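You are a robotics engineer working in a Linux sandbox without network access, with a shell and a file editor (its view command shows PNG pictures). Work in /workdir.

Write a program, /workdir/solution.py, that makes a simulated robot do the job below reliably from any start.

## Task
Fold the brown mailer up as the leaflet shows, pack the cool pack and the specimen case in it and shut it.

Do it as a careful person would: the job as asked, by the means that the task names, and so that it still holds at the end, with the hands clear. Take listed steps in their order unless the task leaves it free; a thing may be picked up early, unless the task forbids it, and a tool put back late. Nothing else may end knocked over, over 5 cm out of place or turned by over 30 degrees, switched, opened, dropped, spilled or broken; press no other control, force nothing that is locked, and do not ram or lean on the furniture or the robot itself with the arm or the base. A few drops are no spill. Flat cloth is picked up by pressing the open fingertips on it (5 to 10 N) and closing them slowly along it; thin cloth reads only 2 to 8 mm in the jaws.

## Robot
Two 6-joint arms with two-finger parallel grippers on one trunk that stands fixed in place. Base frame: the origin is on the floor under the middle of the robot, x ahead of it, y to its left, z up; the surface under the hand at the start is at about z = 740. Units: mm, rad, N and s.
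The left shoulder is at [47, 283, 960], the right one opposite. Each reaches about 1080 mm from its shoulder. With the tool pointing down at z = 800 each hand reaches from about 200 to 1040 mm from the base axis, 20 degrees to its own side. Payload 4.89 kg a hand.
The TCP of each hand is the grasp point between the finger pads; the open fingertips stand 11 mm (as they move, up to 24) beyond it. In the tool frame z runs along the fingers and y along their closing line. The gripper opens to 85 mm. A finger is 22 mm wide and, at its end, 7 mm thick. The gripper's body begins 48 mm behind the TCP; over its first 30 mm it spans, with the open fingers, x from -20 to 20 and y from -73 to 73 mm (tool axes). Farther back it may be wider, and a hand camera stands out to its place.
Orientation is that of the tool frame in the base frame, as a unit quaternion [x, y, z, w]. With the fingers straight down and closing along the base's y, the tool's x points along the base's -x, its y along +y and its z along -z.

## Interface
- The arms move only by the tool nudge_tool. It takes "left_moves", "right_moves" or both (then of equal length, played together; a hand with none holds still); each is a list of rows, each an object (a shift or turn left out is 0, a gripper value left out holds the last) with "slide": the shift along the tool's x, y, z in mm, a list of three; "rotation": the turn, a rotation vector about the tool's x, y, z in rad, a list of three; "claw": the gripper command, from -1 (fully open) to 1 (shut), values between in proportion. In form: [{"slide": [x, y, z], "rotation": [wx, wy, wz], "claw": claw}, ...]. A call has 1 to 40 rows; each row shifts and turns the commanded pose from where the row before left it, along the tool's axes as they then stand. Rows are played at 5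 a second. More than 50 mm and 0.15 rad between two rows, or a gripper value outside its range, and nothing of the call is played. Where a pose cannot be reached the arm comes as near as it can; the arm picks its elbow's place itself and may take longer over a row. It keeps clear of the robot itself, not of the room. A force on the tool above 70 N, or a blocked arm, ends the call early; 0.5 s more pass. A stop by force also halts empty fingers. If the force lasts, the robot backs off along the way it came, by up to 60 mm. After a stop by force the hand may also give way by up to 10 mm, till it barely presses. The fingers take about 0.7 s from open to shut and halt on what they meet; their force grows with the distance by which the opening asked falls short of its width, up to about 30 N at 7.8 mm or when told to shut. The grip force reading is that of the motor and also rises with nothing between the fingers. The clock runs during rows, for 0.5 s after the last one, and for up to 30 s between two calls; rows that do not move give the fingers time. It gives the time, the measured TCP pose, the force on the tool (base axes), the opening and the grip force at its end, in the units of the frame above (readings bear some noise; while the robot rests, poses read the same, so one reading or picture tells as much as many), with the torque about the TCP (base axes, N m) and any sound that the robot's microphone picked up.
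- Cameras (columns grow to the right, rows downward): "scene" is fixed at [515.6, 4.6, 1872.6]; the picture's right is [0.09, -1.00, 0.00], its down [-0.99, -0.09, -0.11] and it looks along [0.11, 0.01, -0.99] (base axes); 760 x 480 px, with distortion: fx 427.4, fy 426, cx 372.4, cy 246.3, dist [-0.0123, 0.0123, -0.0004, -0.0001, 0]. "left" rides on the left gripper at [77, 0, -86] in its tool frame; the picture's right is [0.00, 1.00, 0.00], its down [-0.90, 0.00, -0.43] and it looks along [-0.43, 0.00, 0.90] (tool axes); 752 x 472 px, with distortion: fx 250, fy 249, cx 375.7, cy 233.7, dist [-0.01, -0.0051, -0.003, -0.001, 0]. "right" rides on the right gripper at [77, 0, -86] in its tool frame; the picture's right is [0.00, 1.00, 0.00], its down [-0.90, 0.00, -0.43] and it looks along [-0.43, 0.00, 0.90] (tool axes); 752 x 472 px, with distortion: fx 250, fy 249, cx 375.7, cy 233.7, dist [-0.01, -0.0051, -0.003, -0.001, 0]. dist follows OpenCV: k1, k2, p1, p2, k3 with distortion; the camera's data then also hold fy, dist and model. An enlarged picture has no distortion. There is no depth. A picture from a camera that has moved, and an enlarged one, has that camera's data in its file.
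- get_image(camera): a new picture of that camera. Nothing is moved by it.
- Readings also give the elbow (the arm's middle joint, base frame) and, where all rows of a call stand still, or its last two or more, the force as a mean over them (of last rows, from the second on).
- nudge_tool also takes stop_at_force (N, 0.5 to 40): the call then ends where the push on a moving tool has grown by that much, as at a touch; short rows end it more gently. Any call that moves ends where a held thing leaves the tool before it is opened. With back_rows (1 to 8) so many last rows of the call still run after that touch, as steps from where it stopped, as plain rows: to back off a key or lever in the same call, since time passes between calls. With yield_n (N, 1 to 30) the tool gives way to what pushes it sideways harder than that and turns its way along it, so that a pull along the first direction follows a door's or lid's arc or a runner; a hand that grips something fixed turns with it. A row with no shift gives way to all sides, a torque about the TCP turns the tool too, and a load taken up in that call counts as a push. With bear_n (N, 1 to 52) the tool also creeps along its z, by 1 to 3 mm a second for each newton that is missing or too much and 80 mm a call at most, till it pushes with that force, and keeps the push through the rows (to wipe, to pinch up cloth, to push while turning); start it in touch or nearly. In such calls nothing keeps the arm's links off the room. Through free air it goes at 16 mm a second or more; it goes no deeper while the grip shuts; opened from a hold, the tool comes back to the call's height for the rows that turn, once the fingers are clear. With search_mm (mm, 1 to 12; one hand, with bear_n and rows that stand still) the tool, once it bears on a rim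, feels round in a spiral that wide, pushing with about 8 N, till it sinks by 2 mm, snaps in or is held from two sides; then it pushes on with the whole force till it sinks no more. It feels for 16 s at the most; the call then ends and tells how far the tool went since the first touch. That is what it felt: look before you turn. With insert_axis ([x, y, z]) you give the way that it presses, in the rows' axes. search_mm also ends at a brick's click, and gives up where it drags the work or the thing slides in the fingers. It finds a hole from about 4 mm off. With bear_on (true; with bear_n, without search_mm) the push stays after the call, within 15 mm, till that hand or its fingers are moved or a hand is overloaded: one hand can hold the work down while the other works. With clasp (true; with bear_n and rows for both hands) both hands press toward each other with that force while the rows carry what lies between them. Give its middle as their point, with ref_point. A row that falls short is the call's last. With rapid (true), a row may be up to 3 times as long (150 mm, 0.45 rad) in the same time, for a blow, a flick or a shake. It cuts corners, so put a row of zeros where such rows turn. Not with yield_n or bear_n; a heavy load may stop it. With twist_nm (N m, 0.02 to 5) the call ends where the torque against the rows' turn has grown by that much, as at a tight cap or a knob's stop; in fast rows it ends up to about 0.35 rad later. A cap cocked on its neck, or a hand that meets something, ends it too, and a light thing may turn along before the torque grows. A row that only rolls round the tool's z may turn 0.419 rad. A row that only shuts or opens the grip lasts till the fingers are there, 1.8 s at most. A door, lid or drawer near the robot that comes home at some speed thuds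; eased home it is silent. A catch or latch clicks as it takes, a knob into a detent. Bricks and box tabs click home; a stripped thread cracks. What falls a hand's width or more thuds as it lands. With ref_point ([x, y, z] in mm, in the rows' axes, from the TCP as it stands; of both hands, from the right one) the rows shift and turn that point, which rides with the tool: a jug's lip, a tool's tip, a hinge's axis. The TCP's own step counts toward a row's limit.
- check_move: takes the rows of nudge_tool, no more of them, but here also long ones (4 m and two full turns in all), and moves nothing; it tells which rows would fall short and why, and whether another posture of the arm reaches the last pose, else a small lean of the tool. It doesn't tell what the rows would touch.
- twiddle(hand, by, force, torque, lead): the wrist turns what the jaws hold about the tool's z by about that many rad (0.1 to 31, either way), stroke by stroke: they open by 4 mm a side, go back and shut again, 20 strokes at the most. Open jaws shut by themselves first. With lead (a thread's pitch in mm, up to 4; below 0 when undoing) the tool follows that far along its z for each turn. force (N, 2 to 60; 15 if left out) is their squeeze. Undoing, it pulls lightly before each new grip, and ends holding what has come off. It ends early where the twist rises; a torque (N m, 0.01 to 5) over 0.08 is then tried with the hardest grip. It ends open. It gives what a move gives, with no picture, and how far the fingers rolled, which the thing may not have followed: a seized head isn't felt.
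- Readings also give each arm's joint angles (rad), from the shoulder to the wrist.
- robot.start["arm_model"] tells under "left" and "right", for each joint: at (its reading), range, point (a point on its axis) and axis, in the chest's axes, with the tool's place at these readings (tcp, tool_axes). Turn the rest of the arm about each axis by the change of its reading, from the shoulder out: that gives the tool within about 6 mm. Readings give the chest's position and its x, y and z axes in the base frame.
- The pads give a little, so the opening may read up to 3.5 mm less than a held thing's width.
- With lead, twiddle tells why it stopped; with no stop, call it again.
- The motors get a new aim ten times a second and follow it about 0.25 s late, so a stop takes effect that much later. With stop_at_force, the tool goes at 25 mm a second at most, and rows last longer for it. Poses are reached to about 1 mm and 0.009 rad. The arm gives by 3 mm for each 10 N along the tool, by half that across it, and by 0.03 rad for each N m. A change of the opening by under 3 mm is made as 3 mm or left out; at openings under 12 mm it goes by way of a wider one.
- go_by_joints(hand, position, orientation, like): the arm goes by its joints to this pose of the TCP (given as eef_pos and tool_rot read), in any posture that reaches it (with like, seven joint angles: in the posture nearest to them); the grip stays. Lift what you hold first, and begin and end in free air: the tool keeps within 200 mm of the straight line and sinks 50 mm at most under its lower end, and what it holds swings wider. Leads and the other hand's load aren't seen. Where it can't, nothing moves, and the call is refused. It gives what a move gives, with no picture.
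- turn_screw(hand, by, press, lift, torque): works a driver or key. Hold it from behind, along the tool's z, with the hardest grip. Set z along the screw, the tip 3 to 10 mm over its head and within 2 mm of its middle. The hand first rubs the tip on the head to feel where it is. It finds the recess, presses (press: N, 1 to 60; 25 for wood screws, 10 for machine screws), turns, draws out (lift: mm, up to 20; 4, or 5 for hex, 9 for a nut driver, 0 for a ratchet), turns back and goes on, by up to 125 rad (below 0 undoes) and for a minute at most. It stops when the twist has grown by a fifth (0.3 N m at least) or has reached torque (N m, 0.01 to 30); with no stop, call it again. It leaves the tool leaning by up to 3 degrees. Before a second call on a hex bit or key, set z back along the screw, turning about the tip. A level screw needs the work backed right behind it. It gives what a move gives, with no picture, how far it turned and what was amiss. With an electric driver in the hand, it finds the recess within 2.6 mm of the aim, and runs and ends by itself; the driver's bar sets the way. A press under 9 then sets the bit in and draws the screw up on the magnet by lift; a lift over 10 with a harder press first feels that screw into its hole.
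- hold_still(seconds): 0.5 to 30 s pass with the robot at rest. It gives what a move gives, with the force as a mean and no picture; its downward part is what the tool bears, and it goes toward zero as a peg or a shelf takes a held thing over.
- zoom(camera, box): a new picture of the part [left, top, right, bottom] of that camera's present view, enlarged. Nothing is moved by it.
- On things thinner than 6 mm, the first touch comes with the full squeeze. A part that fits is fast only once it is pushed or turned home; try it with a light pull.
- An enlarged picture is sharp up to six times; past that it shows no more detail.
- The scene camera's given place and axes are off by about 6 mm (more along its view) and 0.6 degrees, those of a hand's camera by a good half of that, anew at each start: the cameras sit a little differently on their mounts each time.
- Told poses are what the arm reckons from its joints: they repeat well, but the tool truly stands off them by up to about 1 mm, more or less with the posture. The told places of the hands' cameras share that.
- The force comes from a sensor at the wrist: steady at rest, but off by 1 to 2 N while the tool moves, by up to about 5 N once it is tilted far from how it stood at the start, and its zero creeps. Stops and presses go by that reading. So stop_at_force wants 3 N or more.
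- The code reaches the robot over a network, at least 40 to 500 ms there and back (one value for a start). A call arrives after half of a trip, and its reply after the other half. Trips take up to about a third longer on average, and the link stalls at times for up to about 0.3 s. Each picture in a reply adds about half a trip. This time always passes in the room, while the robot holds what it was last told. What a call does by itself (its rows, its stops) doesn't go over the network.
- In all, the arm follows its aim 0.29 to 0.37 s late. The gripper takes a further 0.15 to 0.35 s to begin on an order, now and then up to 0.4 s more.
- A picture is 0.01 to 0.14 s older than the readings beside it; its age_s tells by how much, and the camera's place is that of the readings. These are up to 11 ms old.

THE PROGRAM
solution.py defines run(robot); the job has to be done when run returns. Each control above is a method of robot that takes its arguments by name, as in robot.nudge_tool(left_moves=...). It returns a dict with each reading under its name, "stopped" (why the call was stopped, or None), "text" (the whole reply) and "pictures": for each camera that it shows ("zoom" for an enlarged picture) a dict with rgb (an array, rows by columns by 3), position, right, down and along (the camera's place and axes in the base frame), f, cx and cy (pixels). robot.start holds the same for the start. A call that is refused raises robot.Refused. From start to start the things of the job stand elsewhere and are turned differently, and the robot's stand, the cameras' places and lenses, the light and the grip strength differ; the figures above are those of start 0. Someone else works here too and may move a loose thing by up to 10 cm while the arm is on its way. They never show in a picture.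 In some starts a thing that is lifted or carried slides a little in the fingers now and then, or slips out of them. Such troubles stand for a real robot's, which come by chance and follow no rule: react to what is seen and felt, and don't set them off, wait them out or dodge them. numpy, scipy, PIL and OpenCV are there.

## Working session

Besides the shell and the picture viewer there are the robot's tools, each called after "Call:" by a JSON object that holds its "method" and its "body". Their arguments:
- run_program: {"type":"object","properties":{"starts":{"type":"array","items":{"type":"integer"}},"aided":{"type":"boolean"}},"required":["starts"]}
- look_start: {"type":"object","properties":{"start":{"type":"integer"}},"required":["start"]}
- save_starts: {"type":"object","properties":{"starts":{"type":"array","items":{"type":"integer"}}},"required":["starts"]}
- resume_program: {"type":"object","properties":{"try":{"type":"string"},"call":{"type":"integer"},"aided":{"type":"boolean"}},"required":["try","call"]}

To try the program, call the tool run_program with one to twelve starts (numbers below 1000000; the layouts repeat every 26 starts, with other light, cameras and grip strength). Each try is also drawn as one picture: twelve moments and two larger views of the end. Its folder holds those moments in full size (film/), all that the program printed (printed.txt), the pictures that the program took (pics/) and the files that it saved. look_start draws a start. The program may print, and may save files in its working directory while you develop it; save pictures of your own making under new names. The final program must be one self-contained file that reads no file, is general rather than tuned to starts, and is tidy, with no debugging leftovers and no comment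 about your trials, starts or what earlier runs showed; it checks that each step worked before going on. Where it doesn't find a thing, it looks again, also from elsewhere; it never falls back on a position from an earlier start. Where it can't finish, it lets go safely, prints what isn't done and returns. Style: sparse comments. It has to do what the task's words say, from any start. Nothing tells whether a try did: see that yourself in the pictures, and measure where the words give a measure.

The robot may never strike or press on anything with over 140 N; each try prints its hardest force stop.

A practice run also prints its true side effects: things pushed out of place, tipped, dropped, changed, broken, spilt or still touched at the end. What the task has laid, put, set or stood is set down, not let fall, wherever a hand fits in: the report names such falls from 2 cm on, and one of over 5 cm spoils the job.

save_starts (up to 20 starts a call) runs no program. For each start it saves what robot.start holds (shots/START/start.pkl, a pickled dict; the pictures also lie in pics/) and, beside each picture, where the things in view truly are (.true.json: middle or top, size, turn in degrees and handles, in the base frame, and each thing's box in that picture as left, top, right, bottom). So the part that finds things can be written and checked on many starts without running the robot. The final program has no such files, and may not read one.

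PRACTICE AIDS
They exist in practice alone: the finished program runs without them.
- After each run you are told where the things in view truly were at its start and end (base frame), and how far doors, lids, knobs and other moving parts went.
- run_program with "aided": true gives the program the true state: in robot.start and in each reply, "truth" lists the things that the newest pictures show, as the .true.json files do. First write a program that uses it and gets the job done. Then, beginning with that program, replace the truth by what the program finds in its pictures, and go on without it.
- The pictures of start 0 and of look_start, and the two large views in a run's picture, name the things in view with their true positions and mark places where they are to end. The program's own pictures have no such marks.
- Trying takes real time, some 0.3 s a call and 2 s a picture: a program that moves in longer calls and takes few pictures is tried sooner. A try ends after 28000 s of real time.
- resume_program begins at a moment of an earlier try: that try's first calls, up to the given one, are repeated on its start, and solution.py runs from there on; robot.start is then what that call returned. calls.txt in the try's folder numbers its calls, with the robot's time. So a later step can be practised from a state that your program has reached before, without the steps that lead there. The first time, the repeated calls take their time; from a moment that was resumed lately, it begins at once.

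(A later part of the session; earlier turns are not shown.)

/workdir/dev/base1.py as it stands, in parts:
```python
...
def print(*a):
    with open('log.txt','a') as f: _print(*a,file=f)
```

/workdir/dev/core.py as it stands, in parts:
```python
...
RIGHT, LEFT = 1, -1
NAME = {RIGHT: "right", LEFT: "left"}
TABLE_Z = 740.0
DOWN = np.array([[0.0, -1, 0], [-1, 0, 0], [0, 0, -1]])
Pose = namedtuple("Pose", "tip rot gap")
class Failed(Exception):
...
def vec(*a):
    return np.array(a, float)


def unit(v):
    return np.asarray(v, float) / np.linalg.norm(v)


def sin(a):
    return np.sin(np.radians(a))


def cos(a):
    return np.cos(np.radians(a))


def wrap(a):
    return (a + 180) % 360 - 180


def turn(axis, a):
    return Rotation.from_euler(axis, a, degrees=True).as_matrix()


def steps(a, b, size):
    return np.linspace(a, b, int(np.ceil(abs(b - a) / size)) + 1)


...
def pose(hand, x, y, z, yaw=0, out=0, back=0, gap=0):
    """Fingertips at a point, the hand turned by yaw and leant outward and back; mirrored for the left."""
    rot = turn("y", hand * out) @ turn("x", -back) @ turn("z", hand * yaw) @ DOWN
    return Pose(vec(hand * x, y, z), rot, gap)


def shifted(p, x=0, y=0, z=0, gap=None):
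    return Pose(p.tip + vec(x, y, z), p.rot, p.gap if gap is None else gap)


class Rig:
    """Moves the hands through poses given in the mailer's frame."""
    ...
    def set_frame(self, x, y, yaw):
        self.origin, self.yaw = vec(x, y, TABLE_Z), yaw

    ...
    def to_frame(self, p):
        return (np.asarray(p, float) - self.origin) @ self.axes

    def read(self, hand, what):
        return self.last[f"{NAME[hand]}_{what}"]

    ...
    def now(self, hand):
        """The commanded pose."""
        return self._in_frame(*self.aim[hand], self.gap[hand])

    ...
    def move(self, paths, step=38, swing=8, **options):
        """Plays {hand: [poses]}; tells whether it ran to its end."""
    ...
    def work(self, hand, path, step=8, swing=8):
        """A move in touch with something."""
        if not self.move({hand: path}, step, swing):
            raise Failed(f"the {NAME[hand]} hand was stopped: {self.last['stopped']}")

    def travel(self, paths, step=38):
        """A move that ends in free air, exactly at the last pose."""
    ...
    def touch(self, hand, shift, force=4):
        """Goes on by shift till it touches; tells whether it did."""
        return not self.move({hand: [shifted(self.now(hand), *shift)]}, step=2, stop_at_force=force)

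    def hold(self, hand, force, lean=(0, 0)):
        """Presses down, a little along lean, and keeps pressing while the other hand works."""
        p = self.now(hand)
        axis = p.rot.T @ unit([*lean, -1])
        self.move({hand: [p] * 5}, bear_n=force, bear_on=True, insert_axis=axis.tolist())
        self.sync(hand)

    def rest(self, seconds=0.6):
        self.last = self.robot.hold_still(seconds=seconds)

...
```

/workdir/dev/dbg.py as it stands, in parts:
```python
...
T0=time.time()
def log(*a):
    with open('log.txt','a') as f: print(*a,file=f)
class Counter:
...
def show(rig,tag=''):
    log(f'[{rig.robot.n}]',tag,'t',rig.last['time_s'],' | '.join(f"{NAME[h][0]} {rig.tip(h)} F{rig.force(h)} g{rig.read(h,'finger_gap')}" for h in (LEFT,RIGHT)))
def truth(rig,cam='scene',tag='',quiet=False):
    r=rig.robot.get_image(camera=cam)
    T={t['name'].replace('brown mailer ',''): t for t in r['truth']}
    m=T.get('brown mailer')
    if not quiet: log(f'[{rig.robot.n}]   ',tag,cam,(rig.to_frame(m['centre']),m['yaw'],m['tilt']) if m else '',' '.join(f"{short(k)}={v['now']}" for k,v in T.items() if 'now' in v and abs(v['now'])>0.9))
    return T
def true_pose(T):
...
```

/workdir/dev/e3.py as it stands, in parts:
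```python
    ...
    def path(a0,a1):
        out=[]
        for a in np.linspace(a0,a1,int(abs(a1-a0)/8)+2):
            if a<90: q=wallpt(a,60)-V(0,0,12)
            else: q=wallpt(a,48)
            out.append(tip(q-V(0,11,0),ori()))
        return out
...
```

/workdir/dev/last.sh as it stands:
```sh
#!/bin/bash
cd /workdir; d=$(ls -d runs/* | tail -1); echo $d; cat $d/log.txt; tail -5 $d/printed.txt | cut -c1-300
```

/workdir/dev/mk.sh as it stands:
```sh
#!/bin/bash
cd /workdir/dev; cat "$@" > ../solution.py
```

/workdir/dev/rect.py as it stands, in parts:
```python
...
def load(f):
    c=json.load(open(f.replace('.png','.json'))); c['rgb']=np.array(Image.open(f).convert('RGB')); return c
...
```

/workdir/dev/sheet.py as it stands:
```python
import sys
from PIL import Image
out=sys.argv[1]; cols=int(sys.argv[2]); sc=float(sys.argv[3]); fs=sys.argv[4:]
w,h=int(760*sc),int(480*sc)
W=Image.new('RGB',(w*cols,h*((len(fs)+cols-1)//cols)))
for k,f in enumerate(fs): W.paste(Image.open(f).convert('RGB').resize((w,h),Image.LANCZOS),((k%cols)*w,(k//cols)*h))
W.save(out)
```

View /workdir/start0/pics/000_scene.png

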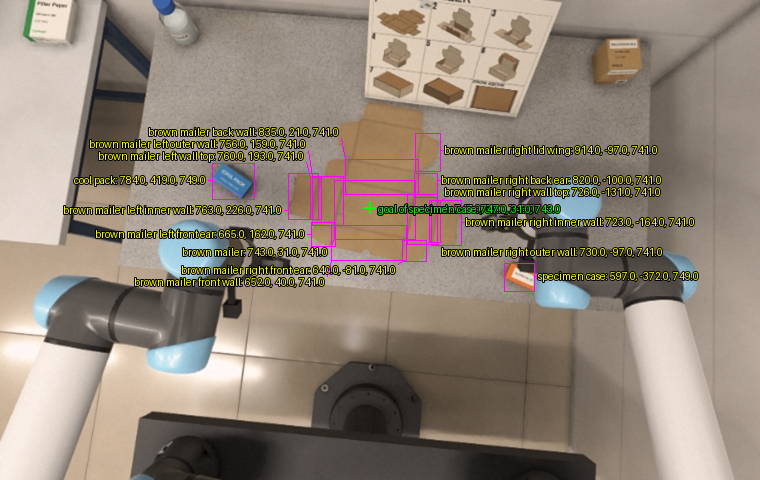

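```bash
cd /workdir; ls runs/002_start0 runs/002_start0/pics | head -40; cat runs/011_start0/log.txt; ls runs/011_start0 runs/011_start0/film; cat runs/011_start0/calls.txt | head -60 | cut -c1-150
```

```text
runs/002_start0:
calls.txt
film
film.png
pics
printed.txt
solution.py

runs/002_start0/pics:
000_left.json
000_left.png
000_right.json
000_right.png
000_scene.json
000_scene.png
001_zoom.json
001_zoom.png
002_zoom.json
002_zoom.png
003_zoom.json
003_zoom.png
004_zoom.json
004_zoom.png
005_zoom.json
005_zoom.png
006_zoom.json
006_zoom.png
[2] pose [743.   31.  -95.9]
[4] pressed t 6.4 l [-100.4  -50.5    4.1] F[-0.9 -1.7  9. ] g0.0 | r [99.1 51.3  3.6] F[ 0.5 -1.6  5.5] g0.0
[5] dragged t 9.2 l [-31.9 -65.4   3.8] F[-4.4  1.4  8.1] g0.0 | r [ 168.6 -166.6    3.5] F[-0.8  3.6  6.3] g0.0
[7] pose [ 703.7   -8.3 -115.9]
[9] pressed t 13.9 l [-108.9   25.5    3.9] F[-0.7 -0.3  7.1] g0.0 | r [108.5 -24.9   3.4] F[ 0.4 -1.5  6.2] g0.0
[10] dragged t 15.7 l [-138.8  -81.2    4.1] F[0.5 4.  6.8] g0.0 | r [ 78.9 -32.3   3.8] F[4.  1.4 6.6] g0.0
[13] pose [ 665.7    4.  -100.9]
[17] edge t 25.2 l [-19.5  28.9   5.3] F[ 3.1 10.6 39.1] g0.0 | r [  30.2 -133.9    0.8] F[ 0.3  0.2 -0.5] g0.0
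[19] lifted t 29.7 l [-19.8  29.1   5.3] F[ 1.7 12.4 37.8] g0.0 | r [  31.  -112.7   45.3] F[  3.8 -15.3   9.3] g0.0
[21] over t 35.5 l [-19.8  29.    5.3] F[ 2.2 10.9 38.6] g0.0 | r [ 29.8 -39.7  36.7] F[-1.1 -4.1  1.7] g0.0
[22]     right (array([-0.1,  0.3,  1. ]), -100.0, 0) fw=134.0
[26] pose [ 663.7    4.7 -100.3]
[30] edge t 49.1 l [ 0.8 35.8  4.5] F[-5.5 -9.9 41.6] g0.0 | r [ 93.6 263.2   2.7] F[ 0.1  0.1 -0.2] g0.0
[31] pre t 50.1 l [ 0.9 36.   4.5] F[-5.3 -9.3 41.8] g0.0 | r [ 93.1 263.2   2.3] F[ 5.8  0.4 -0.3] g0.0
[32] lifted t 51.7 l [ 0.9 36.1  4.5] F[-5.8 -9.  41.6] g0.0 | r [ 92.8 259.6  36.8] F[ 4.   2.  -1.3] g0.0
[33]     right (array([0.6, 0.4, 1. ]), -100.0, 0) bw=6.3 fw=67.3 lid=4.9
[34] lifted t 53.9 l [ 0.9 36.1  4.5] F[-5.4 -8.6 41.4] g0.0 | r [ 90.8 243.7  83.2] F[-0.3  0.2 -0.8] g0.0
[35]     right (array([0.6, 0.4, 1. ]), -100.0, 0) fw=67.3
[36] lifted t 56.0 l [ 1.  36.2  4.5] F[-5.3 -8.4 41.7] g0.0 | r [ 90.5 217.4 124.6] F[-0.2  0.3 -0.6] g0.0
[37]     right (array([0.6, 0.4, 1. ]), -100.0, 0) fw=67.3
[40]     scene (array([0.6, 0.4, 1. ]), -100.0, 0) fw=67.3
   # 41 nudge_tool ['right hand out of reach, approached as far as the arm can: row 14 (row 14: joint 6 at its end (1 is at the shoulder); short by 6.0 mm and 0.122 rad)']
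   # 42 nudge_tool ['right hand out of reach, approached as far as the arm can: row 1 (row 1: joint 6 at its end (1 is at the shoulder); short by 6.0 mm and 0.14 rad)']
   # 43 nudge_tool ['right hand out of reach, approached as far as the arm can: row 1 (row 1: joint 6 at its end (1 is at the shoulder); short by 6.0 mm and 0.14 rad)']
FAILED a pose is out of reach
[43]  t 64.2 l [-149.7  -25.7   13.8] F[-1.4  2.1 -0.1] g0.0 | r [116.5 255.2  77.9] F[-0.   0.7 -2.3] g36.1
real 153.73500227928162
runs/011_start0:
calls.txt
film
film.png
log.txt
pics
printed.txt
solution.py

runs/011_start0/film:
00_0s.png
01_2s.png
02_11s.png
03_17s.png
04_23s.png
05_30s.png
06_41s.png
07_41s.png
08_52s.png
09_57s.png
10_64s.png
11_64s.png
1 1.9 s nudge_tool
2 1.9 s get_image
3 5.2 s nudge_tool
4 6.4 s nudge_tool
5 9.2 s nudge_tool
6 10.7 s nudge_tool
7 10.8 s get_image
8 12.6 s nudge_tool
9 13.9 s nudge_tool
10 15.7 s nudge_tool
11 17.3 s nudge_tool
12 18.1 s nudge_tool
13 18.2 s get_image
14 20.6 s nudge_tool
15 22.3 s nudge_tool
16 23.3 s nudge_tool
17 25.2 s nudge_tool
18 26.6 s nudge_tool
19 29.7 s nudge_tool
20 31.5 s nudge_tool
21 35.5 s nudge_tool
22 35.6 s get_image
23 38.7 s nudge_tool
24 39.7 s nudge_tool
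25 40.6 s nudge_tool
26 40.6 s get_image
27 44.3 s nudge_tool
28 45.9 s nudge_tool
29 47.0 s nudge_tool
30 49.1 s nudge_tool
31 50.1 s nudge_tool
32 51.7 s nudge_tool
33 51.8 s get_image
34 53.9 s nudge_tool
35 53.9 s get_image
36 56.0 s nudge_tool
37 56.0 s get_image
38 57.3 s nudge_tool
39 59.0 s nudge_tool
40 59.0 s get_image
41 62.5 s nudge_tool
42 63.3 s nudge_tool
43 64.2 s nudge_tool
```

```bash
cd /workdir; python3 dev/sheet.py /tmp/s.png 3 0.6 runs/002_start0/pics/00[1-6]_zoom.png
```

```text
(no output)
```

View /tmp/s.png

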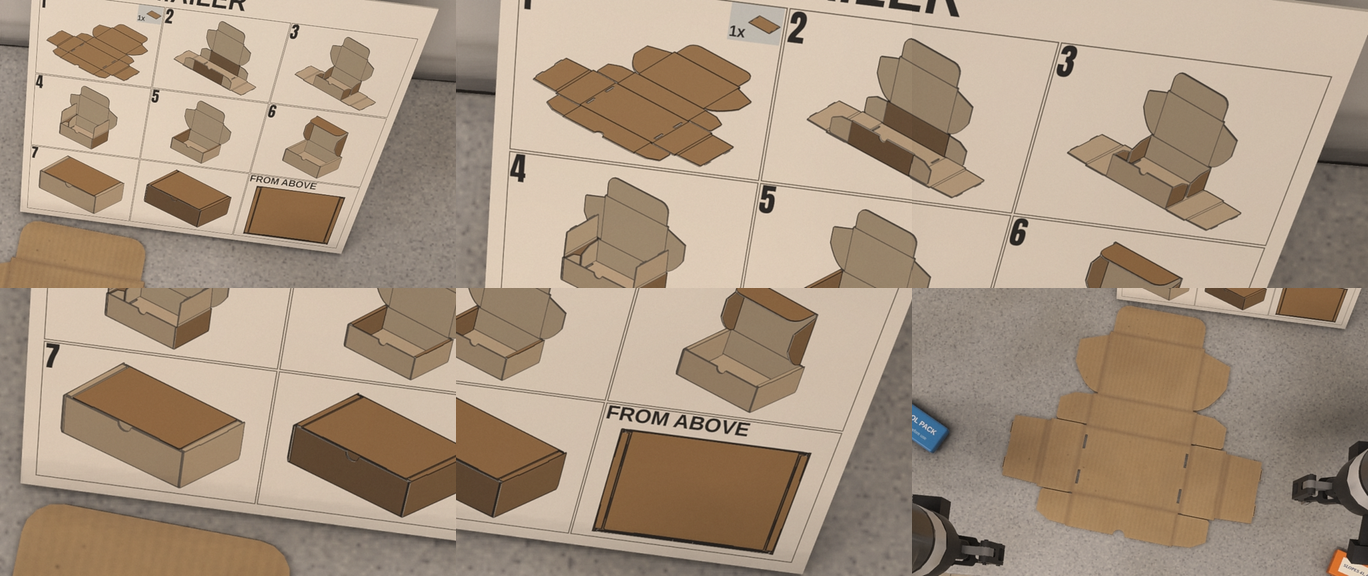

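```bash
cd /workdir/dev
cat > stages.py <<'EOF'
def park_pose(hand, gap=0):
    return pose(hand, 330, -40, 260, gap=gap)


PIVOT = vec(0, 50, 0)
DRAG_POINTS = [(vec(-200, 0, 0), vec(200, 0, 0)), (vec(0, -95, 0), vec(0, 270, 0))]


def drag(rig, now, goal):
    """Slides the flat blank with both hands from one (x, y, yaw) to another, 90 degrees at most."""
    by = wrap(goal[2] - now[2])
    start, end = (vec(p[0], p[1], TABLE_Z) + turn("z", p[2]) @ PIVOT for p in (now, goal))
    rig.set_frame(start[0], start[1], -90)
    way = rig.to_frame(end)
    middle = turn("z", now[2] + by / 2 + 90)
    pair = max(DRAG_POINTS, key=lambda pair: abs((middle @ unit(pair[1] - pair[0]))[0]))
    points = dict(zip((LEFT, RIGHT), sorted((middle @ (p - PIVOT) for p in pair), key=lambda p: p[0])))

    def at(hand, t, z):
        spin = turn("z", by * (t - 0.5))
        return Pose(t * way + spin @ points[hand] + vec(0, 0, z), turn("x", 10) @ spin @ DOWN, 0)

    rig.travel({hand: [at(hand, 0, 120), at(hand, 0, 14)] for hand in NAME})
    rig.move({hand: [at(hand, 0, 2)] for hand in NAME}, step=4)
    show(rig,'pressed')
    n = int(max(abs(by) / 4, np.linalg.norm(way) / 15)) + 1
    rig.move({hand: [at(hand, t, 2) for t in np.arange(1, n + 1) / n] for hand in NAME})
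    show(rig,'dragged')
    rig.travel({hand: [at(hand, 1, 120)] for hand in NAME})


def press(rig, hand, p, force=40, lean=(0, 0), others=None):
    """Sets a hand down on the card at pose p and leaves it pressing."""
    rig.travel({hand: [shifted(p, z=80), shifted(p, z=12)], **(others or {})})
    rig.hold(hand, force, lean)


def lift_edge(rig, hand, at, reach, length, peak):
    """Folds a flat panel up by its free edge. at(d, z) is the finger's pose d outside the hinge."""
    inward = unit(at(0, 0).tip - at(1, 0).tip)
    rig.work(hand, [at(length + reach + 9, 0)], step=4)
    if not rig.touch(hand, 20 * inward):
        raise Failed("a panel's edge was not felt")
    edge = rig.now(hand)
    show(rig,'edge')
    rig.work(hand, [shifted(edge, *(8 * inward))], step=2)
    rig.work(hand, [shifted(edge, *((length - (length - 8) * cos(a)) * inward + vec(0, 0, (length - 4) * sin(a))))
                    for a in steps(4, 48, 4)], step=6)
    show(rig,'lifted')
    rig.work(hand, [at(length + reach + 12, length * 0.75), at(length + reach + 12, 8)], step=15)
    if peak:
        push_over(rig, hand, at, reach, length, 20, peak)


def push_over(rig, hand, at, reach, length, start, peak):
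    """Pushes a raised panel on to the peak angle and lets it spring back slowly."""
    def on(a):
        if a < 90:
            return at(length * cos(a) + 1.5 * sin(a) + reach, max(6, length * sin(a) - 10.5))
        return at((length - 12) * cos(a) + 1.5 * sin(a) + reach, 1.5 + (length - 12) * sin(a) - 1.5 * cos(a))

    rig.work(hand, [on(a) for a in steps(start, peak, 8)], step=10)
    show(rig,'over'); truth(rig,NAME[hand])
    rig.work(hand, [on(a) for a in steps(peak - 10, 0.5 * peak - 12, 10)], step=12)


def bend_wing(rig, hand, peak):
    def at(d, z):
        return pose(hand, 87 + d, 198, z, yaw=90)

    press(rig, -hand, pose(-hand, 30, 190, 3, out=35, back=10), lean=(0.35 * hand, 0), others={hand: [at(72, 100), at(72, 10)]})
    lift_edge(rig, hand, at, 11, 52, peak)
    rig.travel({hand: [at(72, 100)], -hand: [shifted(rig.now(-hand), z=80)]})


def bend_inner_wall(rig, hand, peak):
    def at(d, z):
        return pose(hand, 162.5 + d, 0, z, yaw=90)

    press(rig, -hand, pose(-hand, -108, 0, 3, out=42, yaw=90), lean=(0.35 * hand, 0), others={hand: [at(82, 100), at(82, 10)]})
    lift_edge(rig, hand, at, 11, 62, peak)
    rig.travel({hand: [at(82, 100)], -hand: [shifted(rig.now(-hand), z=80)]})


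def fold_front_wall(rig):
    def at(d, z):
        return pose(RIGHT, 30, -61.5 - d, z)

    press(rig, LEFT, pose(LEFT, 20, 25, 3, out=35, back=10), lean=(0, -0.35), others={RIGHT: [at(81, 110), at(81, 10)]})
    lift_edge(rig, RIGHT, at, 11, 60.5, 135)
    rig.travel({RIGHT: [at(55, 110)], LEFT: [shifted(rig.now(LEFT), z=80)]})


def behind_lid(angle, radius, x):
    """The right finger's pose when it bears on the outside of the lid."""
    base = pose(RIGHT, 0, 0, 0, yaw=90, out=50)
    outside = vec(0, sin(angle), -cos(angle))
    clear = 1.5 + 11 * abs(outside @ base.rot[:, 0]) + 6.5 * abs(outside @ base.rot[:, 1])
    return shifted(base, *(vec(x, 61.5 + radius * cos(angle), 1.5 + radius * sin(angle)) + clear * outside))


def fold_back_wall(rig):
    start = pose(RIGHT, 112, 196, 10.5, yaw=90, out=50)
    press(rig, LEFT, pose(LEFT, 0, -15, 3, out=40, back=20), 35,
          others={RIGHT: [shifted(start, x=60, z=100), shifted(start, x=45, z=3)]})
    rig.work(RIGHT, [start], step=10)
    show(rig,'under')
    rig.work(RIGHT, [behind_lid(a, 135, np.interp(a, [8, 30], [108, 80])) for a in steps(10, 40, 4)], step=10)
    show(rig,'40'); truth(rig)
    rig.work(RIGHT, [behind_lid(a, np.interp(a, [40, 110], [135, 115]), 80) for a in steps(45, 112, 6)], step=15)
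    show(rig,'112'); truth(rig)
    rig.work(RIGHT, [behind_lid(a, 115, 80) for a in steps(105, 45, 8)], step=18)
    rig.travel({LEFT: [shifted(rig.now(LEFT), z=60)]})
    truth(rig)
    press(rig, LEFT, pose(LEFT, 135, -20, 3, out=30), 40)
    rig.work(RIGHT, [behind_lid(a, np.interp(a, [100, 136], [115, 75]), 75) for a in steps(50, 137, 6)], step=14)
    show(rig,'137'); truth(rig)
    rig.work(RIGHT, [behind_lid(a, np.interp(a, [100, 136], [115, 75]), 75) for a in steps(130, 66, 6)], step=14)
    rig.travel({RIGHT: [shifted(rig.now(RIGHT), x=90, y=10), shifted(rig.now(RIGHT), x=130, y=-60, z=40)], LEFT: [shifted(rig.now(LEFT), x=-30, z=90)]})
    truth(rig)


EOF
cat > main_dev.py <<'EOF'
def relocate(rig,cam='scene'):
    p=true_pose(truth(rig,cam,quiet=True)); rig.set_frame(*p); log(f'[{rig.robot.n}] pose',np.array(p)); return p
def run(robot):
    rig=Rig(Counter(robot))
    try:
        rig.travel({h:[park_pose(h)] for h in NAME})
        p=relocate(rig)
        drag(rig,p,(660,0,-130))
        p=relocate(rig)
        drag(rig,p,(640,0,-90))
        p=relocate(rig)
        for h in (RIGHT,LEFT):
            bend_inner_wall(rig,h,110)
            p=relocate(rig)
        for h in (LEFT,RIGHT):
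            bend_wing(rig,h,92)
            p=relocate(rig)
        fold_back_wall(rig)
        p=relocate(rig)
        fold_front_wall(rig)
        truth(rig)
    except Failed as e:
        log('FAILED',e); show(rig)
    log('real',time.time()-T0)
EOF
./mk.sh core.py dbg.py stages.py main_dev.py
```

```text
(no output)
```

Call:
{"method": "run_program", "body": {"starts": [0], "aided": true}}

```text
start 0: the program ran to its end; ended at 88 s after 53 calls; force stops 0; side effects: none; picture: runs/012_start0/film.png
truly, at the start (base frame, mm): brown mailer middle [743.0, 31.0, 741.0], turned -96.0 degrees; cool pack middle [784.0, 419.0, 749.0], turned -119.0 degrees; brown mailer inside top [747.0, 31.0, 743.0], turned -96.0 degrees; specimen case middle [597.0, -372.0, 749.0], turned -109.0 degrees; brown mailer right inner wall middle [723.0, -164.0, 741.0], turned to 0.0 degrees (shut 90.0, open 0.0); brown mailer right wall top middle [726.0, -131.0, 741.0], turned to 0.0 degrees (shut 90.0, open 0.0); brown mailer right outer wall middle [730.0, -97.0, 741.0], turned to 0.0 degrees (shut 90.0, open 0.0); brown mailer right front ear middle [640.0, -81.0, 741.0], turned to -0.0 degrees (shut 90.0, open 0.0); brown mailer right back ear middle [820.0, -100.0, 741.0], turned to 0.0 degrees (shut 90.0, open 0.0); brown mailer left front ear middle [665.0, 162.0, 741.0], turned to -0.0 degrees (shut 90.0, open 0.0); brown mailer right lid wing middle [914.0, -97.0, 741.0], turned to 0.0 degrees (shut 90.0, open 0.0); brown mailer left inner wall middle [763.0, 226.0, 741.0], turned to 0.0 degrees (shut 90.0, open 0.0); brown mailer left wall top middle [760.0, 193.0, 741.0], turned to 0.0 degrees (shut 90.0, open 0.0); brown mailer front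 wall middle [652.0, 40.0, 741.0], turned to 0.0 degrees (shut 90.0, open 0.0); brown mailer left outer wall middle [756.0, 159.0, 741.0], turned to 0.0 degrees (shut 90.0, open 0.0); brown mailer back wall middle [835.0, 21.0, 741.0], turned to -0.0 degrees (shut 90.0, open 0.0)
truly, at the end (base frame, mm): brown mailer middle [702.0, -2.0, 742.0], turned -102.0 degrees; cool pack middle [784.0, 419.0, 749.0], turned -119.0 degrees; brown mailer inside top [706.0, -2.0, 743.0], turned -102.0 degrees; specimen case middle [597.0, -372.0, 749.0], turned -109.0 degrees; brown mailer lid middle [881.0, -39.0, 742.0], turned to 0.0 degrees (shut 90.0, open 0.0); brown mailer right lid wing middle [859.0, -147.0, 742.0], turned to 0.2 degrees (shut 90.0, open 0.0); brown mailer left lid wing middle [904.0, 68.0, 742.0], turned to 0.0 degrees (shut 90.0, open 0.0); brown mailer tuck flap middle [966.0, -57.0, 742.0], turned to 0.1 degrees (shut 90.0, open 0.0); brown mailer back wall middle [792.0, -21.0, 742.0], turned to -0.0 degrees (shut 90.0, open 0.0); brown mailer left back ear middle [816.0, 99.0, 742.0], turned to 0.1 degrees (shut 90.0, open 0.0); brown mailer right back ear middle [766.0, -140.0, 742.0], turned to 0.1 degrees (shut 90.0, open 0.0); brown mailer left inner wall middle [740.0, 179.0, 766.0], turned to 51.4 degrees (shut 90.0, open 0.0); brown mailer left wall top middle [736.0, 158.0, 742.0], turned to 1.3 degrees (shut 90.0, open 0.0); brown mailer left outer wall middle [729.0, 125.0, 742.0], turned to 0.0 degrees (shut 90.0, open 0.0); brown mailer right outer wall middle [676.0, -128.0, 742.0], turned to 0.0 degrees (shut 90.0, open 0.0); brown mailer right wall top middle [669.0, -161.0, 742.0], turned to 1.3 degrees (shut 90.0, open 0.0)
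truly, parts that move: brown mailer right inner wall turns from 90 (shut) to 0 (open) degrees: 0 at the start, 0 to 102.7 on the way, 50.4 at the end; brown mailer right wall top turns from 90 (shut) to 0 (open) degrees: 0 at the start, -0.1 to 13.1 on the way, 1.3 at the end; brown mailer right outer wall turns from 90 (shut) to 0 (open) degrees: 0 at the start, 0 to 1.1 on the way, 0 at the end; brown mailer right front ear turns from 90 (shut) to 0 (open) degrees: -0 at the start, -0 to 0.1 on the way, 0.1 at the end; brown mailer right back ear turns from 90 (shut) to 0 (open) degrees: 0 at the start, 0 to 0.1 on the way, 0.1 at the end; brown mailer left front ear turns from 90 (shut) to 0 (open) degrees: -0 at the start, -0 to 0.1 on the way, 0.1 at the end; brown mailer right lid wing turns from 90 (shut) to 0 (open) degrees: 0 at the start, 0 to 0.2 on the way, 0.2 at the end; brown mailer left inner wall turns from 90 (shut) to 0 (open) degrees: 0 at the start, 0 to 104.6 on the way, 51.4 at the end
```

```bash
/workdir/dev/last.sh
```

```text
runs/012_start0
[2] pose [743.   31.  -95.9]
[4] pressed t 5.8 l [-204.9  -29.3    5. ] F[-0.9 -2.2  5.6] g0.0 | r [192.9 -70.3   4.5] F[-0.  -0.7  3.6] g0.0
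[5] dragged t 8.3 l [-129.    -3.9    5.2] F[-2.9 -1.   5.9] g0.0 | r [ 178.1 -262.     1.9] F[ 0.   0.2 -0.2] g0.0
[7] pose [ 733.    -7.  -104.3]
[9] pressed t 13.3 l [-206.9    0.9    5.2] F[-0.4 -1.6  6.4] g0.0 | r [181.6 -97.9   4.7] F[0.2 0.1 4.6] g0.0
[10] dragged t 15.3 l [-219.5 -141.6    2.7] F[ 0.2  0.6 -0.5] g0.0 | r [ 179.7 -140.3    4.6] F[0.1 3.5 5.7] g0.0
[12] pose [ 698.    -5.7 -102.2]
[16] edge t 26.1 l [111.1   1.6  10.1] F[-14.4  -7.5  38.7] g0.0 | r [237.9  -0.1   0.6] F[ 2.6 -1.   0.2] g0.0
[18] lifted t 30.5 l [111.    1.9  10.3] F[-14.6  -6.3  37.3] g0.0 | r [215.3  -0.1  48. ] F[11.5 -3.4 10.6] g0.0
[20] over t 35.8 l [111.4   2.3  10.3] F[-12.1  -7.   38.3] g0.0 | r [158.   -0.2  49.2] F[2.1 0.1 0. ] g0.0
[21]     right (array([2.1, 1.5, 2. ]), -102.0, 0) riw=102.7 row=1.0 rwt=13.1
[25] pose [ 699.    -9.  -101.8]
[29] edge t 49.1 l [-242.     0.5    0.5] F[ 0.8 -0.   2.4] g0.0 | r [-112.4    2.7    9.5] F[14.3 -4.7 36. ] g0.0
[31] lifted t 53.6 l [-220.2    0.2   45.1] F[-8.9 -2.9  6.2] g0.0 | r [-112.7    3.1    9.5] F[13.9 -4.  35.4] g0.0
[33] over t 58.8 l [-158.5   -0.7   47.6] F[-1.1  0.3  0. ] g0.0 | r [-113.2    3.2    9.6] F[12.3 -3.5 35.7] g0.0
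[34]     left (array([-3.1,  0.4,  2. ]), -102.0, 0) liw=104.6 lwt=12.5 rwt=1.3
[38] pose [ 700.   -5. -102.]
   # 39 nudge_tool ['left hand out of reach, approached as far as the arm can: row 6 (row 6: joint 3 at its end (1 is at the shoulder); short by 6.0 mm and 0.0 rad)']
[44] edge t 73.6 l [-157.4  197.3    0.8] F[ 1.2 -0.9  1.3] g0.0 | r [ 24.2 191.9   4.8] F[ 14.2 -11.1  36.3] g0.0
[46] lifted t 78.3 l [-135.6  196.    35.3] F[ 0.5  0.4 -0.7] g0.0 | r [ 23.8 192.    4.7] F[ 13.8 -11.2  36.5] g0.0
   # 48 nudge_tool ['left hand out of reach, approached as far as the arm can: row 7 (row 7: joint 3 at its end (1 is at the shoulder); short by 8.0 mm and 0.0 rad)']
[48] over t 81.9 l [-131.4  196.7   28.8] F[ 0.6 -0.2 -0.7] g0.0 | r [ 23.8 192.    4.7] F[ 13.5 -10.6  36.3] g0.0
[49]     left (array([-2.6,  2.5,  2. ]), -102.0, 0) lwt=1.3 liw=51.4 rwt=1.3
   # 52 nudge_tool ['left hand out of reach, approached as far as the arm can: row 1 (row 1: joint 3 at its end (1 is at the shoulder); short by 13.0 mm and 0.0 rad)']
   # 53 nudge_tool ['left hand out of reach, approached as far as the arm can: row 1 (row 1: joint 3 at its end (1 is at the shoulder); short by 7.0 mm and 0.017 rad)']
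FAILED a pose is out of reach
[53]  t 88.0 l [-164.8  194.2   98.3] F[ 1.  -0.2 -0.6] g0.0 | r [ 24.9 191.8  84.9] F[-0.1  0.2 -0.8] g0.0
real 208.16015458106995
```

View /workdir/runs/012_start0/film.png

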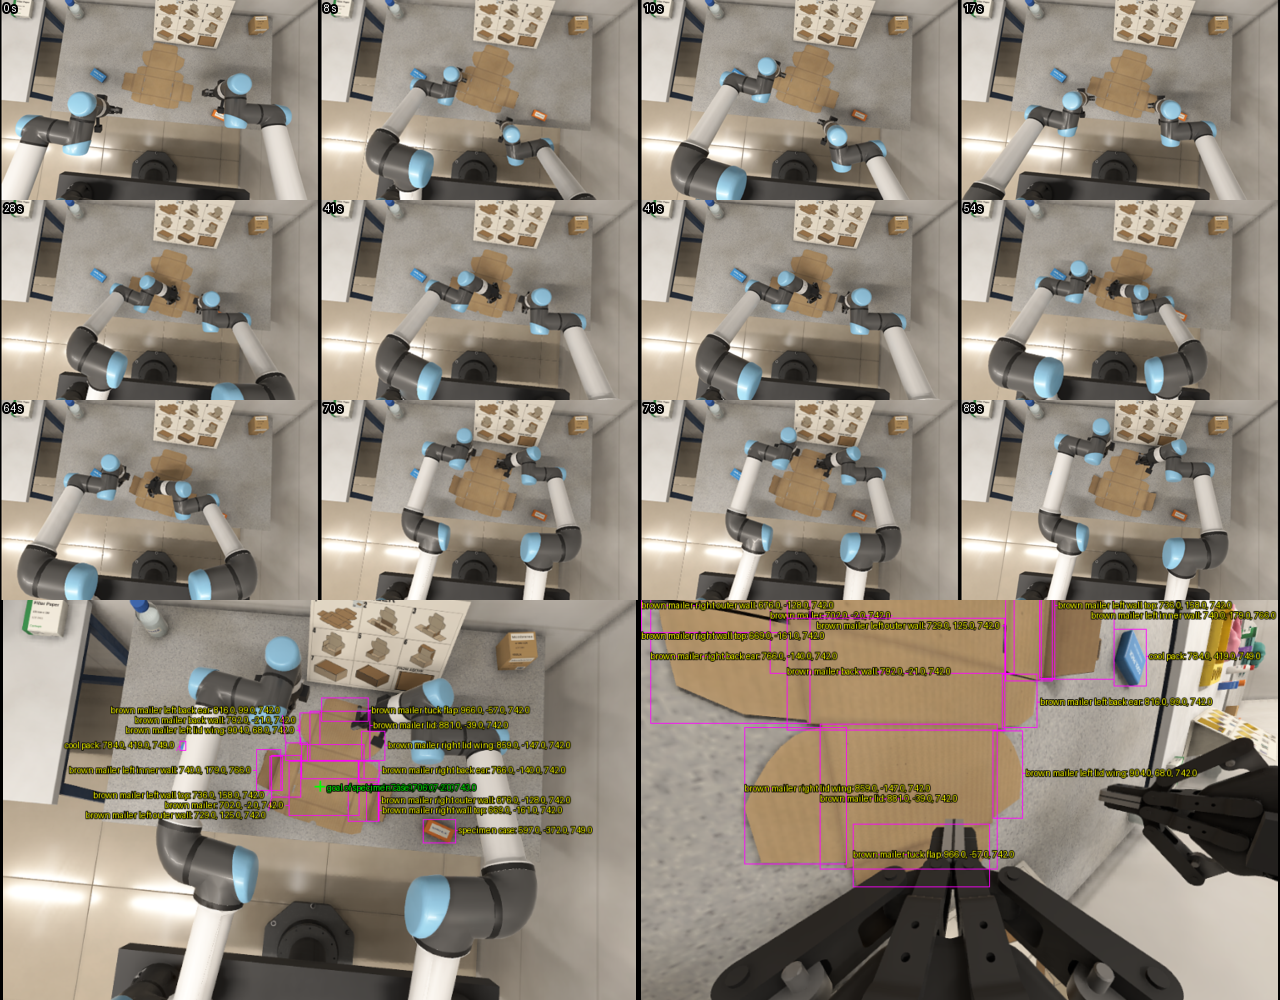

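```bash
cd /workdir; python3 - <<'EOF'
import json,glob
for n in range(20):
    f=glob.glob(f'shots/{n}/pics/*scene.true.json')[0]
    T=json.load(open(f))
    if isinstance(T,dict): T=T.get('things',T)
    print(n,[(t['name'][:12],[round(v) for v in (t.get('centre') or t.get('middle') or t.get('top'))[:2]],t.get('yaw')) for t in T if not t['name'].startswith('brown mailer ')])
EOF
```

```text
0 [('brown mailer', [743, 31], -96.0), ('cool pack', [784, 419], -119.0), ('specimen cas', [597, -372], -109.0)]
1 [('brown mailer', [755, -152], -82.0), ('cool pack', [678, 265], -48.0), ('specimen cas', [848, -451], 129.0)]
2 [('brown mailer', [646, -74], -97.0), ('cool pack', [779, 266], -133.0), ('specimen cas', [857, -325], 19.0)]
3 [('brown mailer', [731, 100], -122.0), ('cool pack', [624, 386], -21.0), ('specimen cas', [721, -169], -55.0)]
4 [('brown mailer', [642, 21], -110.0), ('cool pack', [803, 251], 126.0), ('specimen cas', [757, -357], 49.0)]
5 [('brown mailer', [774, -14], -167.0), ('cool pack', [739, 275], -42.0), ('specimen cas', [817, -422], 47.0)]
6 [('brown mailer', [814, -95], 152.0), ('cool pack', [770, 295], 41.0), ('specimen cas', [861, -498], 49.0)]
7 [('brown mailer', [698, -195], 115.0), ('cool pack', [745, 175], -68.0), ('specimen cas', [626, -496], 85.0)]
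8 [('brown mailer', [787, 37], 16.0), ('cool pack', [789, 413], 41.0), ('specimen cas', [823, -297], 20.0)]
9 [('brown mailer', [824, 46], 137.0), ('cool pack', [763, 299], 179.0), ('specimen cas', [865, -287], 14.0)]
10 [('brown mailer', [656, 47], -54.0), ('cool pack', [765, 372], -121.0), ('specimen cas', [634, -235], -120.0)]
11 [('brown mailer', [768, 20], 87.0), ('cool pack', [805, 382], 36.0), ('specimen cas', [616, -274], 56.0)]
12 [('brown mailer', [768, 9], 102.0), ('cool pack', [720, 485], 40.0), ('specimen cas', [813, -314], -56.0)]
13 [('brown mailer', [724, 113], -141.0), ('cool pack', [735, 380], 16.0), ('specimen cas', [664, -262], 123.0)]
14 [('brown mailer', [673, 175], 153.0), ('cool pack', [840, 448], -73.0), ('specimen cas', [777, -227], -118.0)]
15 [('brown mailer', [787, -191], -14.0), ('cool pack', [725, 203], -24.0), ('specimen cas', [712, -389], 166.0)]
16 [('brown mailer', [716, -39], -63.0), ('cool pack', [616, 333], -48.0), ('specimen cas', [726, -484], -103.0)]
17 [('brown mailer', [702, 129], -113.0), ('cool pack', [615, 495], -76.0), ('specimen cas', [691, -221], 58.0)]
18 [('brown mailer', [721, 37], -118.0), ('cool pack', [700, 385], 19.0), ('specimen cas', [814, -377], -41.0)]
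19 [('brown mailer', [760, 24], -156.0), ('cool pack', [725, 294], 66.0), ('specimen cas', [740, -354], -55.0)]
```

```bash
cd /workdir/dev; python3 - <<'EOF'
s=open('stages.py').read()
a=s.index('PIVOT = '); b=s.index('def press(')
s=s[:a]+'''PIVOT = vec(0, 50, 0)
# Inside corners of the flat blank; fingertips in two opposite ones cage it.
SIDE_NOTCH, LID_NOTCH = vec(152, 61, 0), vec(83, 234, 0)
CAGES = [(SIDE_NOTCH * [s, -1, 1], far * [-s, 1, 1]) for s in (1, -1) for far in (SIDE_NOTCH, LID_NOTCH)]
SWING = 50


def slide_blank(rig, now, goal):
    """Slides the flat blank from one (x, y, yaw) toward another, as far as one stroke turns it."""
    want = wrap(goal[2] - now[2])

    def stroke(cage):
        d = turn("z", now[2]) @ (cage[1] - cage[0])
        slant = wrap(2 * np.degrees(np.arctan2(d[1], d[0]) - np.pi / 2)) / 2
        by = np.clip(slant + want, -SWING, SWING) - slant
        return (abs(slant) > SWING, abs(want - by) + 0.1 * abs(slant)), by, cage

    _, by, cage = min(map(stroke, CAGES), key=lambda s: s[0])
    start, end = (vec(p[0], p[1], TABLE_Z) + turn("z", p[2]) @ PIVOT for p in (now, goal))
    rig.set_frame(start[0], start[1], -90)
    way = rig.to_frame(end)
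    corners = dict(zip((LEFT, RIGHT), sorted(cage, key=lambda p: (turn("z", now[2] + 90) @ p)[0])))

    def at(hand, t, off, z):
        point = corners[hand] + off * np.sign(corners[hand]) - PIVOT
        return shifted(pose(hand, 0, 9, 6.2, back=-30), *(t * way + turn("z", now[2] + 90 + by * t) @ point + vec(0, 0, z)))

    rig.travel({hand: [at(hand, 0, 26, 130), at(hand, 0, 26, 12)] for hand in NAME})
    rig.move({hand: [at(hand, 0, 26, 0), at(hand, 0, 9, 0)] for hand in NAME}, step=5)
    show(rig,'pressed')
    n = int(max(abs(by) / 4, np.linalg.norm(way) / 15)) + 1
    rig.move({hand: [at(hand, t, 9, 0) for t in np.arange(1, n + 1) / n] for hand in NAME})
    show(rig,f'dragged {by:.0f}')
    rig.travel({hand: [at(hand, 1, 20, 3), at(hand, 1, 20, 130)] for hand in NAME})


'''+s[b:]
open('stages.py','w').write(s)
s=open('main_dev.py').read()
s=s.replace("drag(rig,p,(660,0,-130))","slide_blank(rig,p,(660,0,-170))").replace("drag(rig,p,(640,0,-90))","slide_blank(rig,p,(630,0,-90))")
open('main_dev.py','w').write(s)
EOF
python3 - <<'EOF'
import sys; sys.path.insert(0,'/workdir/dev')
exec(open('/workdir/dev/core.py').read())
np.set_printoptions(precision=2,suppress=True)
print(pose(1,0,0,0,back=30).rot, pose(1,0,0,0,out=30).rot, pose(1,0,0,0,yaw=90).rot,sep='\n')
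EOF
```

```text
[[ 0.   -1.    0.  ]
 [-0.87  0.   -0.5 ]
 [ 0.5   0.   -0.87]]
[[ 0.   -0.87 -0.5 ]
 [-1.    0.    0.  ]
 [ 0.    0.5  -0.87]]
[[ 1. -0.  0.]
 [-0. -1.  0.]
 [ 0.  0. -1.]]
```

```bash
cd /workdir/dev; sed -i 's/pose(LEFT, 0, -15, 3, out=40, back=20)/pose(LEFT, 0, -15, 3, out=40, back=-20)/; s/pose(-hand, 30, 190, 3, out=35, back=10)/pose(-hand, 30, 195, 3, out=35, back=-10)/' stages.py; ./mk.sh core.py dbg.py stages.py main_dev.py
```

```text
(no output)
```

Call:
{"method": "run_program", "body": {"starts": [0], "aided": true}}

```text
start 0: the program ran to its end; ended at 75 s after 42 calls; force stops 0; side effects: none; picture: runs/013_start0/film.png
truly, at the start (base frame, mm): brown mailer middle [743.0, 31.0, 741.0], turned -96.0 degrees; cool pack middle [784.0, 419.0, 749.0], turned -119.0 degrees; brown mailer inside top [747.0, 31.0, 743.0], turned -96.0 degrees; specimen case middle [597.0, -372.0, 749.0], turned -109.0 degrees; brown mailer right inner wall middle [723.0, -164.0, 741.0], turned to 0.0 degrees (shut 90.0, open 0.0); brown mailer right wall top middle [726.0, -131.0, 741.0], turned to 0.0 degrees (shut 90.0, open 0.0); brown mailer right outer wall middle [730.0, -97.0, 741.0], turned to 0.0 degrees (shut 90.0, open 0.0); brown mailer right front ear middle [640.0, -81.0, 741.0], turned to -0.0 degrees (shut 90.0, open 0.0); brown mailer right back ear middle [820.0, -100.0, 741.0], turned to 0.0 degrees (shut 90.0, open 0.0); brown mailer left front ear middle [665.0, 162.0, 741.0], turned to -0.0 degrees (shut 90.0, open 0.0); brown mailer right lid wing middle [914.0, -97.0, 741.0], turned to 0.0 degrees (shut 90.0, open 0.0); brown mailer left inner wall middle [763.0, 226.0, 741.0], turned to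 0.0 degrees (shut 90.0, open 0.0); brown mailer left wall top middle [760.0, 193.0, 741.0], turned to 0.0 degrees (shut 90.0, open 0.0); brown mailer front wall middle [652.0, 40.0, 741.0], turned to 0.0 degrees (shut 90.0, open 0.0); brown mailer left outer wall middle [756.0, 159.0, 741.0], turned to 0.0 degrees (shut 90.0, open 0.0); brown mailer back wall middle [835.0, 21.0, 741.0], turned to -0.0 degrees (shut 90.0, open 0.0)
truly, at the end (base frame, mm): brown mailer middle [723.0, 2.0, 742.0], turned -104.0 degrees; cool pack middle [784.0, 419.0, 749.0], turned -119.0 degrees; brown mailer inside top [727.0, 1.0, 743.0], turned -104.0 degrees; specimen case middle [597.0, -372.0, 749.0], turned -109.0 degrees; brown mailer back wall middle [812.0, -20.0, 742.0], turned to -0.0 degrees (shut 90.0, open 0.0); brown mailer lid middle [900.0, -42.0, 742.0], turned to 0.0 degrees (shut 90.0, open 0.0); brown mailer left lid wing middle [928.0, 64.0, 742.0], turned to 0.1 degrees (shut 90.0, open 0.0); brown mailer left back ear middle [841.0, 99.0, 742.0], turned to 0.1 degrees (shut 90.0, open 0.0); brown mailer right lid wing middle [875.0, -149.0, 742.0], turned to 0.0 degrees (shut 90.0, open 0.0); brown mailer right back ear middle [781.0, -139.0, 742.0], turned to 0.1 degrees (shut 90.0, open 0.0); brown mailer tuck flap middle [984.0, -63.0, 742.0], turned to -0.0 degrees (shut 90.0, open 0.0); brown mailer left inner wall middle [767.0, 179.0, 767.0], turned to 46.2 degrees (shut 90.0, open 0.0); brown mailer left wall top middle [762.0, 160.0, 742.0], turned to 9.4 degrees (shut 90.0, open 0.0); brown mailer left outer wall middle [754.0, 127.0, 742.0], turned to 0.0 degrees (shut 90.0, open 0.0); brown mailer right outer wall middle [692.0, -123.0, 742.0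], turned to -0.0 degrees (shut 90.0, open 0.0); brown mailer right wall top middle [684.0, -156.0, 742.0], turned to 1.3 degrees (shut 90.0, open 0.0)
truly, parts that move: brown mailer right inner wall turns from 90 (shut) to 0 (open) degrees: 0 at the start, 0 to 102.2 on the way, 50.1 at the end; brown mailer right wall top turns from 90 (shut) to 0 (open) degrees: 0 at the start, 0 to 13.2 on the way, 1.3 at the end; brown mailer right outer wall turns from 90 (shut) to 0 (open) degrees: 0 at the start, 0 to 0.2 on the way, -0 at the end; brown mailer right front ear turns from 90 (shut) to 0 (open) degrees: -0 at the start, -0 to 0.1 on the way, 0.1 at the end; brown mailer right back ear turns from 90 (shut) to 0 (open) degrees: 0 at the start, 0 to 0.1 on the way, 0.1 at the end; brown mailer left front ear turns from 90 (shut) to 0 (open) degrees: -0 at the start, -0 to 0.1 on the way, 0.1 at the end; brown mailer right lid wing turns from 90 (shut) to 0 (open) degrees: 0 at the start, 0 to 0 on the way, 0 at the end; brown mailer left inner wall turns from 90 (shut) to 0 (open) degrees: 0 at the start, 0 to 94.1 on the way, 46.2 at the end
```

```bash
/workdir/dev/last.sh
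```

```text
runs/013_start0
[2] pose [743.   31.  -95.9]
[4] pressed t 8.2 l [-172.8  -93.7    6.1] F[-0.1 -0.9 -0.6] g0.0 | r [110.7 191.9   7. ] F[ 0.   0.7 -0.7] g0.0
[5] dragged -74 t 12.7 l [-72.6  22.7   9.1] F[-3.5 -2.   6.7] g0.0 | r [ 280.4 -172.5    6.5] F[-0.7  0.4 -0.8] g0.0
[7] pose [ 761.3    4.7 -105.2]
[9] pressed t 19.3 l [-186.8  -65.     6.6] F[-0.4 -0.7 -0.9] g0.0 | r [159.8 -13.7   7. ] F[ 0.3  0.5 -1.2] g0.0
[10] dragged 15 t 21.7 l [-169.6 -240.3    6.9] F[-0.1 -0.6 -0.7] g0.0 | r [151.7 -99.6   8.2] F[-0.3  2.8  3. ] g0.0
[12] pose [ 720.    1. -104.]
[16] edge t 32.7 l [110.6   1.9  10.3] F[-13.1 -10.2  37.2] g0.0 | r [237.    0.3   0.6] F[ 2.7 -0.5  0.7] g0.0
[18] lifted t 37.2 l [110.6   2.1  10.3] F[-13.4  -8.7  36.5] g0.0 | r [214.4   0.4  47.9] F[11.3 -3.1 10.5] g0.0
[20] over t 42.5 l [111.    2.7  10.3] F[-11.7  -7.8  36.8] g0.0 | r [158.2   0.1  49.2] F[ 2.3 -0.2 -0.6] g0.0
[21]     right (array([1.5, 2.4, 2. ]), -104.0, 0) riw=102.2 rwt=13.1
[25] pose [ 721.3   -2.  -103.9]
[30] edge t 56.3 l [-245.     0.1    0.6] F[0.9 0.  0. ] g0.0 | r [-112.5    1.1    9.6] F[16.1 -5.6 37.4] g0.0
[32] lifted t 60.8 l [-221.9    0.2   44.7] F[-6.4  0.9  3. ] g0.0 | r [-112.9    1.1    9.6] F[15.  -5.3 36.9] g0.0
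[34] over t 65.9 l [-158.4   -0.9   49.1] F[-1.8  0.5 -0.4] g0.0 | r [-113.6    1.7    9.7] F[13.2 -5.9 37.1] g0.0
[35]     left (array([-3.3,  0.9,  2. ]), -104.0, 0) liw=94.1 lwt=23.1 rwt=1.3
[39] pose [ 723.    2. -104.]
   # 40 nudge_tool ['left hand out of reach, approached as far as the arm can: row 6 (row 6: joint 3 at its end (1 is at the shoulder); short by 35.0 mm and 0.0 rad)']
   # 41 nudge_tool ['left hand out of reach, approached as far as the arm can: row 1 (row 1: joint 3 at its end (1 is at the shoulder); short by 11.0 mm and 0.0 rad)']
   # 42 nudge_tool ['left hand out of reach, approached as far as the arm can: row 1 (row 1: joint 3 at its end (1 is at the shoulder); short by 25.0 mm and 0.0 rad)']
FAILED a pose is out of reach
[42]  t 74.9 l [-167.5  173.5   66.9] F[0.1 0.1 0.2] g0.0 | r [-16.4 130.   62.8] F[-0.6  0.2 -1.8] g0.0
real 146.5284140110016
```

```bash
cd /workdir/dev; cat > t1.py <<'EOF'
def relocate(rig,cam='scene'):
    p=true_pose(truth(rig,cam,quiet=True)); rig.set_frame(*p); log(f'[{rig.robot.n}] pose',np.array(p)); return p
def run(robot):
    rig=Rig(Counter(robot))
    try:
        p=relocate(rig)
        rig.travel({RIGHT:[pose(RIGHT,250,0,80,yaw=90),pose(RIGHT,250,0,8,yaw=90)]})
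        rig.rest(); show(rig,'above')
        rig.work(RIGHT,[pose(RIGHT,250,0,0.3,yaw=90)],step=3); rig.rest(); show(rig,'down')
        for x in (238,234,230,222,210,190):
            rig.work(RIGHT,[pose(RIGHT,x,0,0.3,yaw=90)],step=4); rig.rest(); show(rig,f'x {x}')
        truth(rig)
        rig.work(RIGHT,[pose(RIGHT,130,0,0.3,yaw=90)],step=15); show(rig,'fast')
        truth(rig)
        rig.travel({RIGHT:[pose(RIGHT,150,0,80,yaw=90)]})
        p=relocate(rig)
        rig.travel({RIGHT:[pose(RIGHT,200,85,80),pose(RIGHT,200,85,8)]})
        rig.work(RIGHT,[pose(RIGHT,200,85,0.3)],step=3); show(rig,'down')
        for y in (60,40,0):
            rig.work(RIGHT,[pose(RIGHT,200,y,0.3)],step=5); rig.rest(); show(rig,f'y {y}')
        truth(rig)
    except Failed as e:
        log('FAILED',e); show(rig)
    log('real',time.time()-T0)
EOF
./mk.sh core.py dbg.py stages.py t1.py
```

```text
(no output)
```

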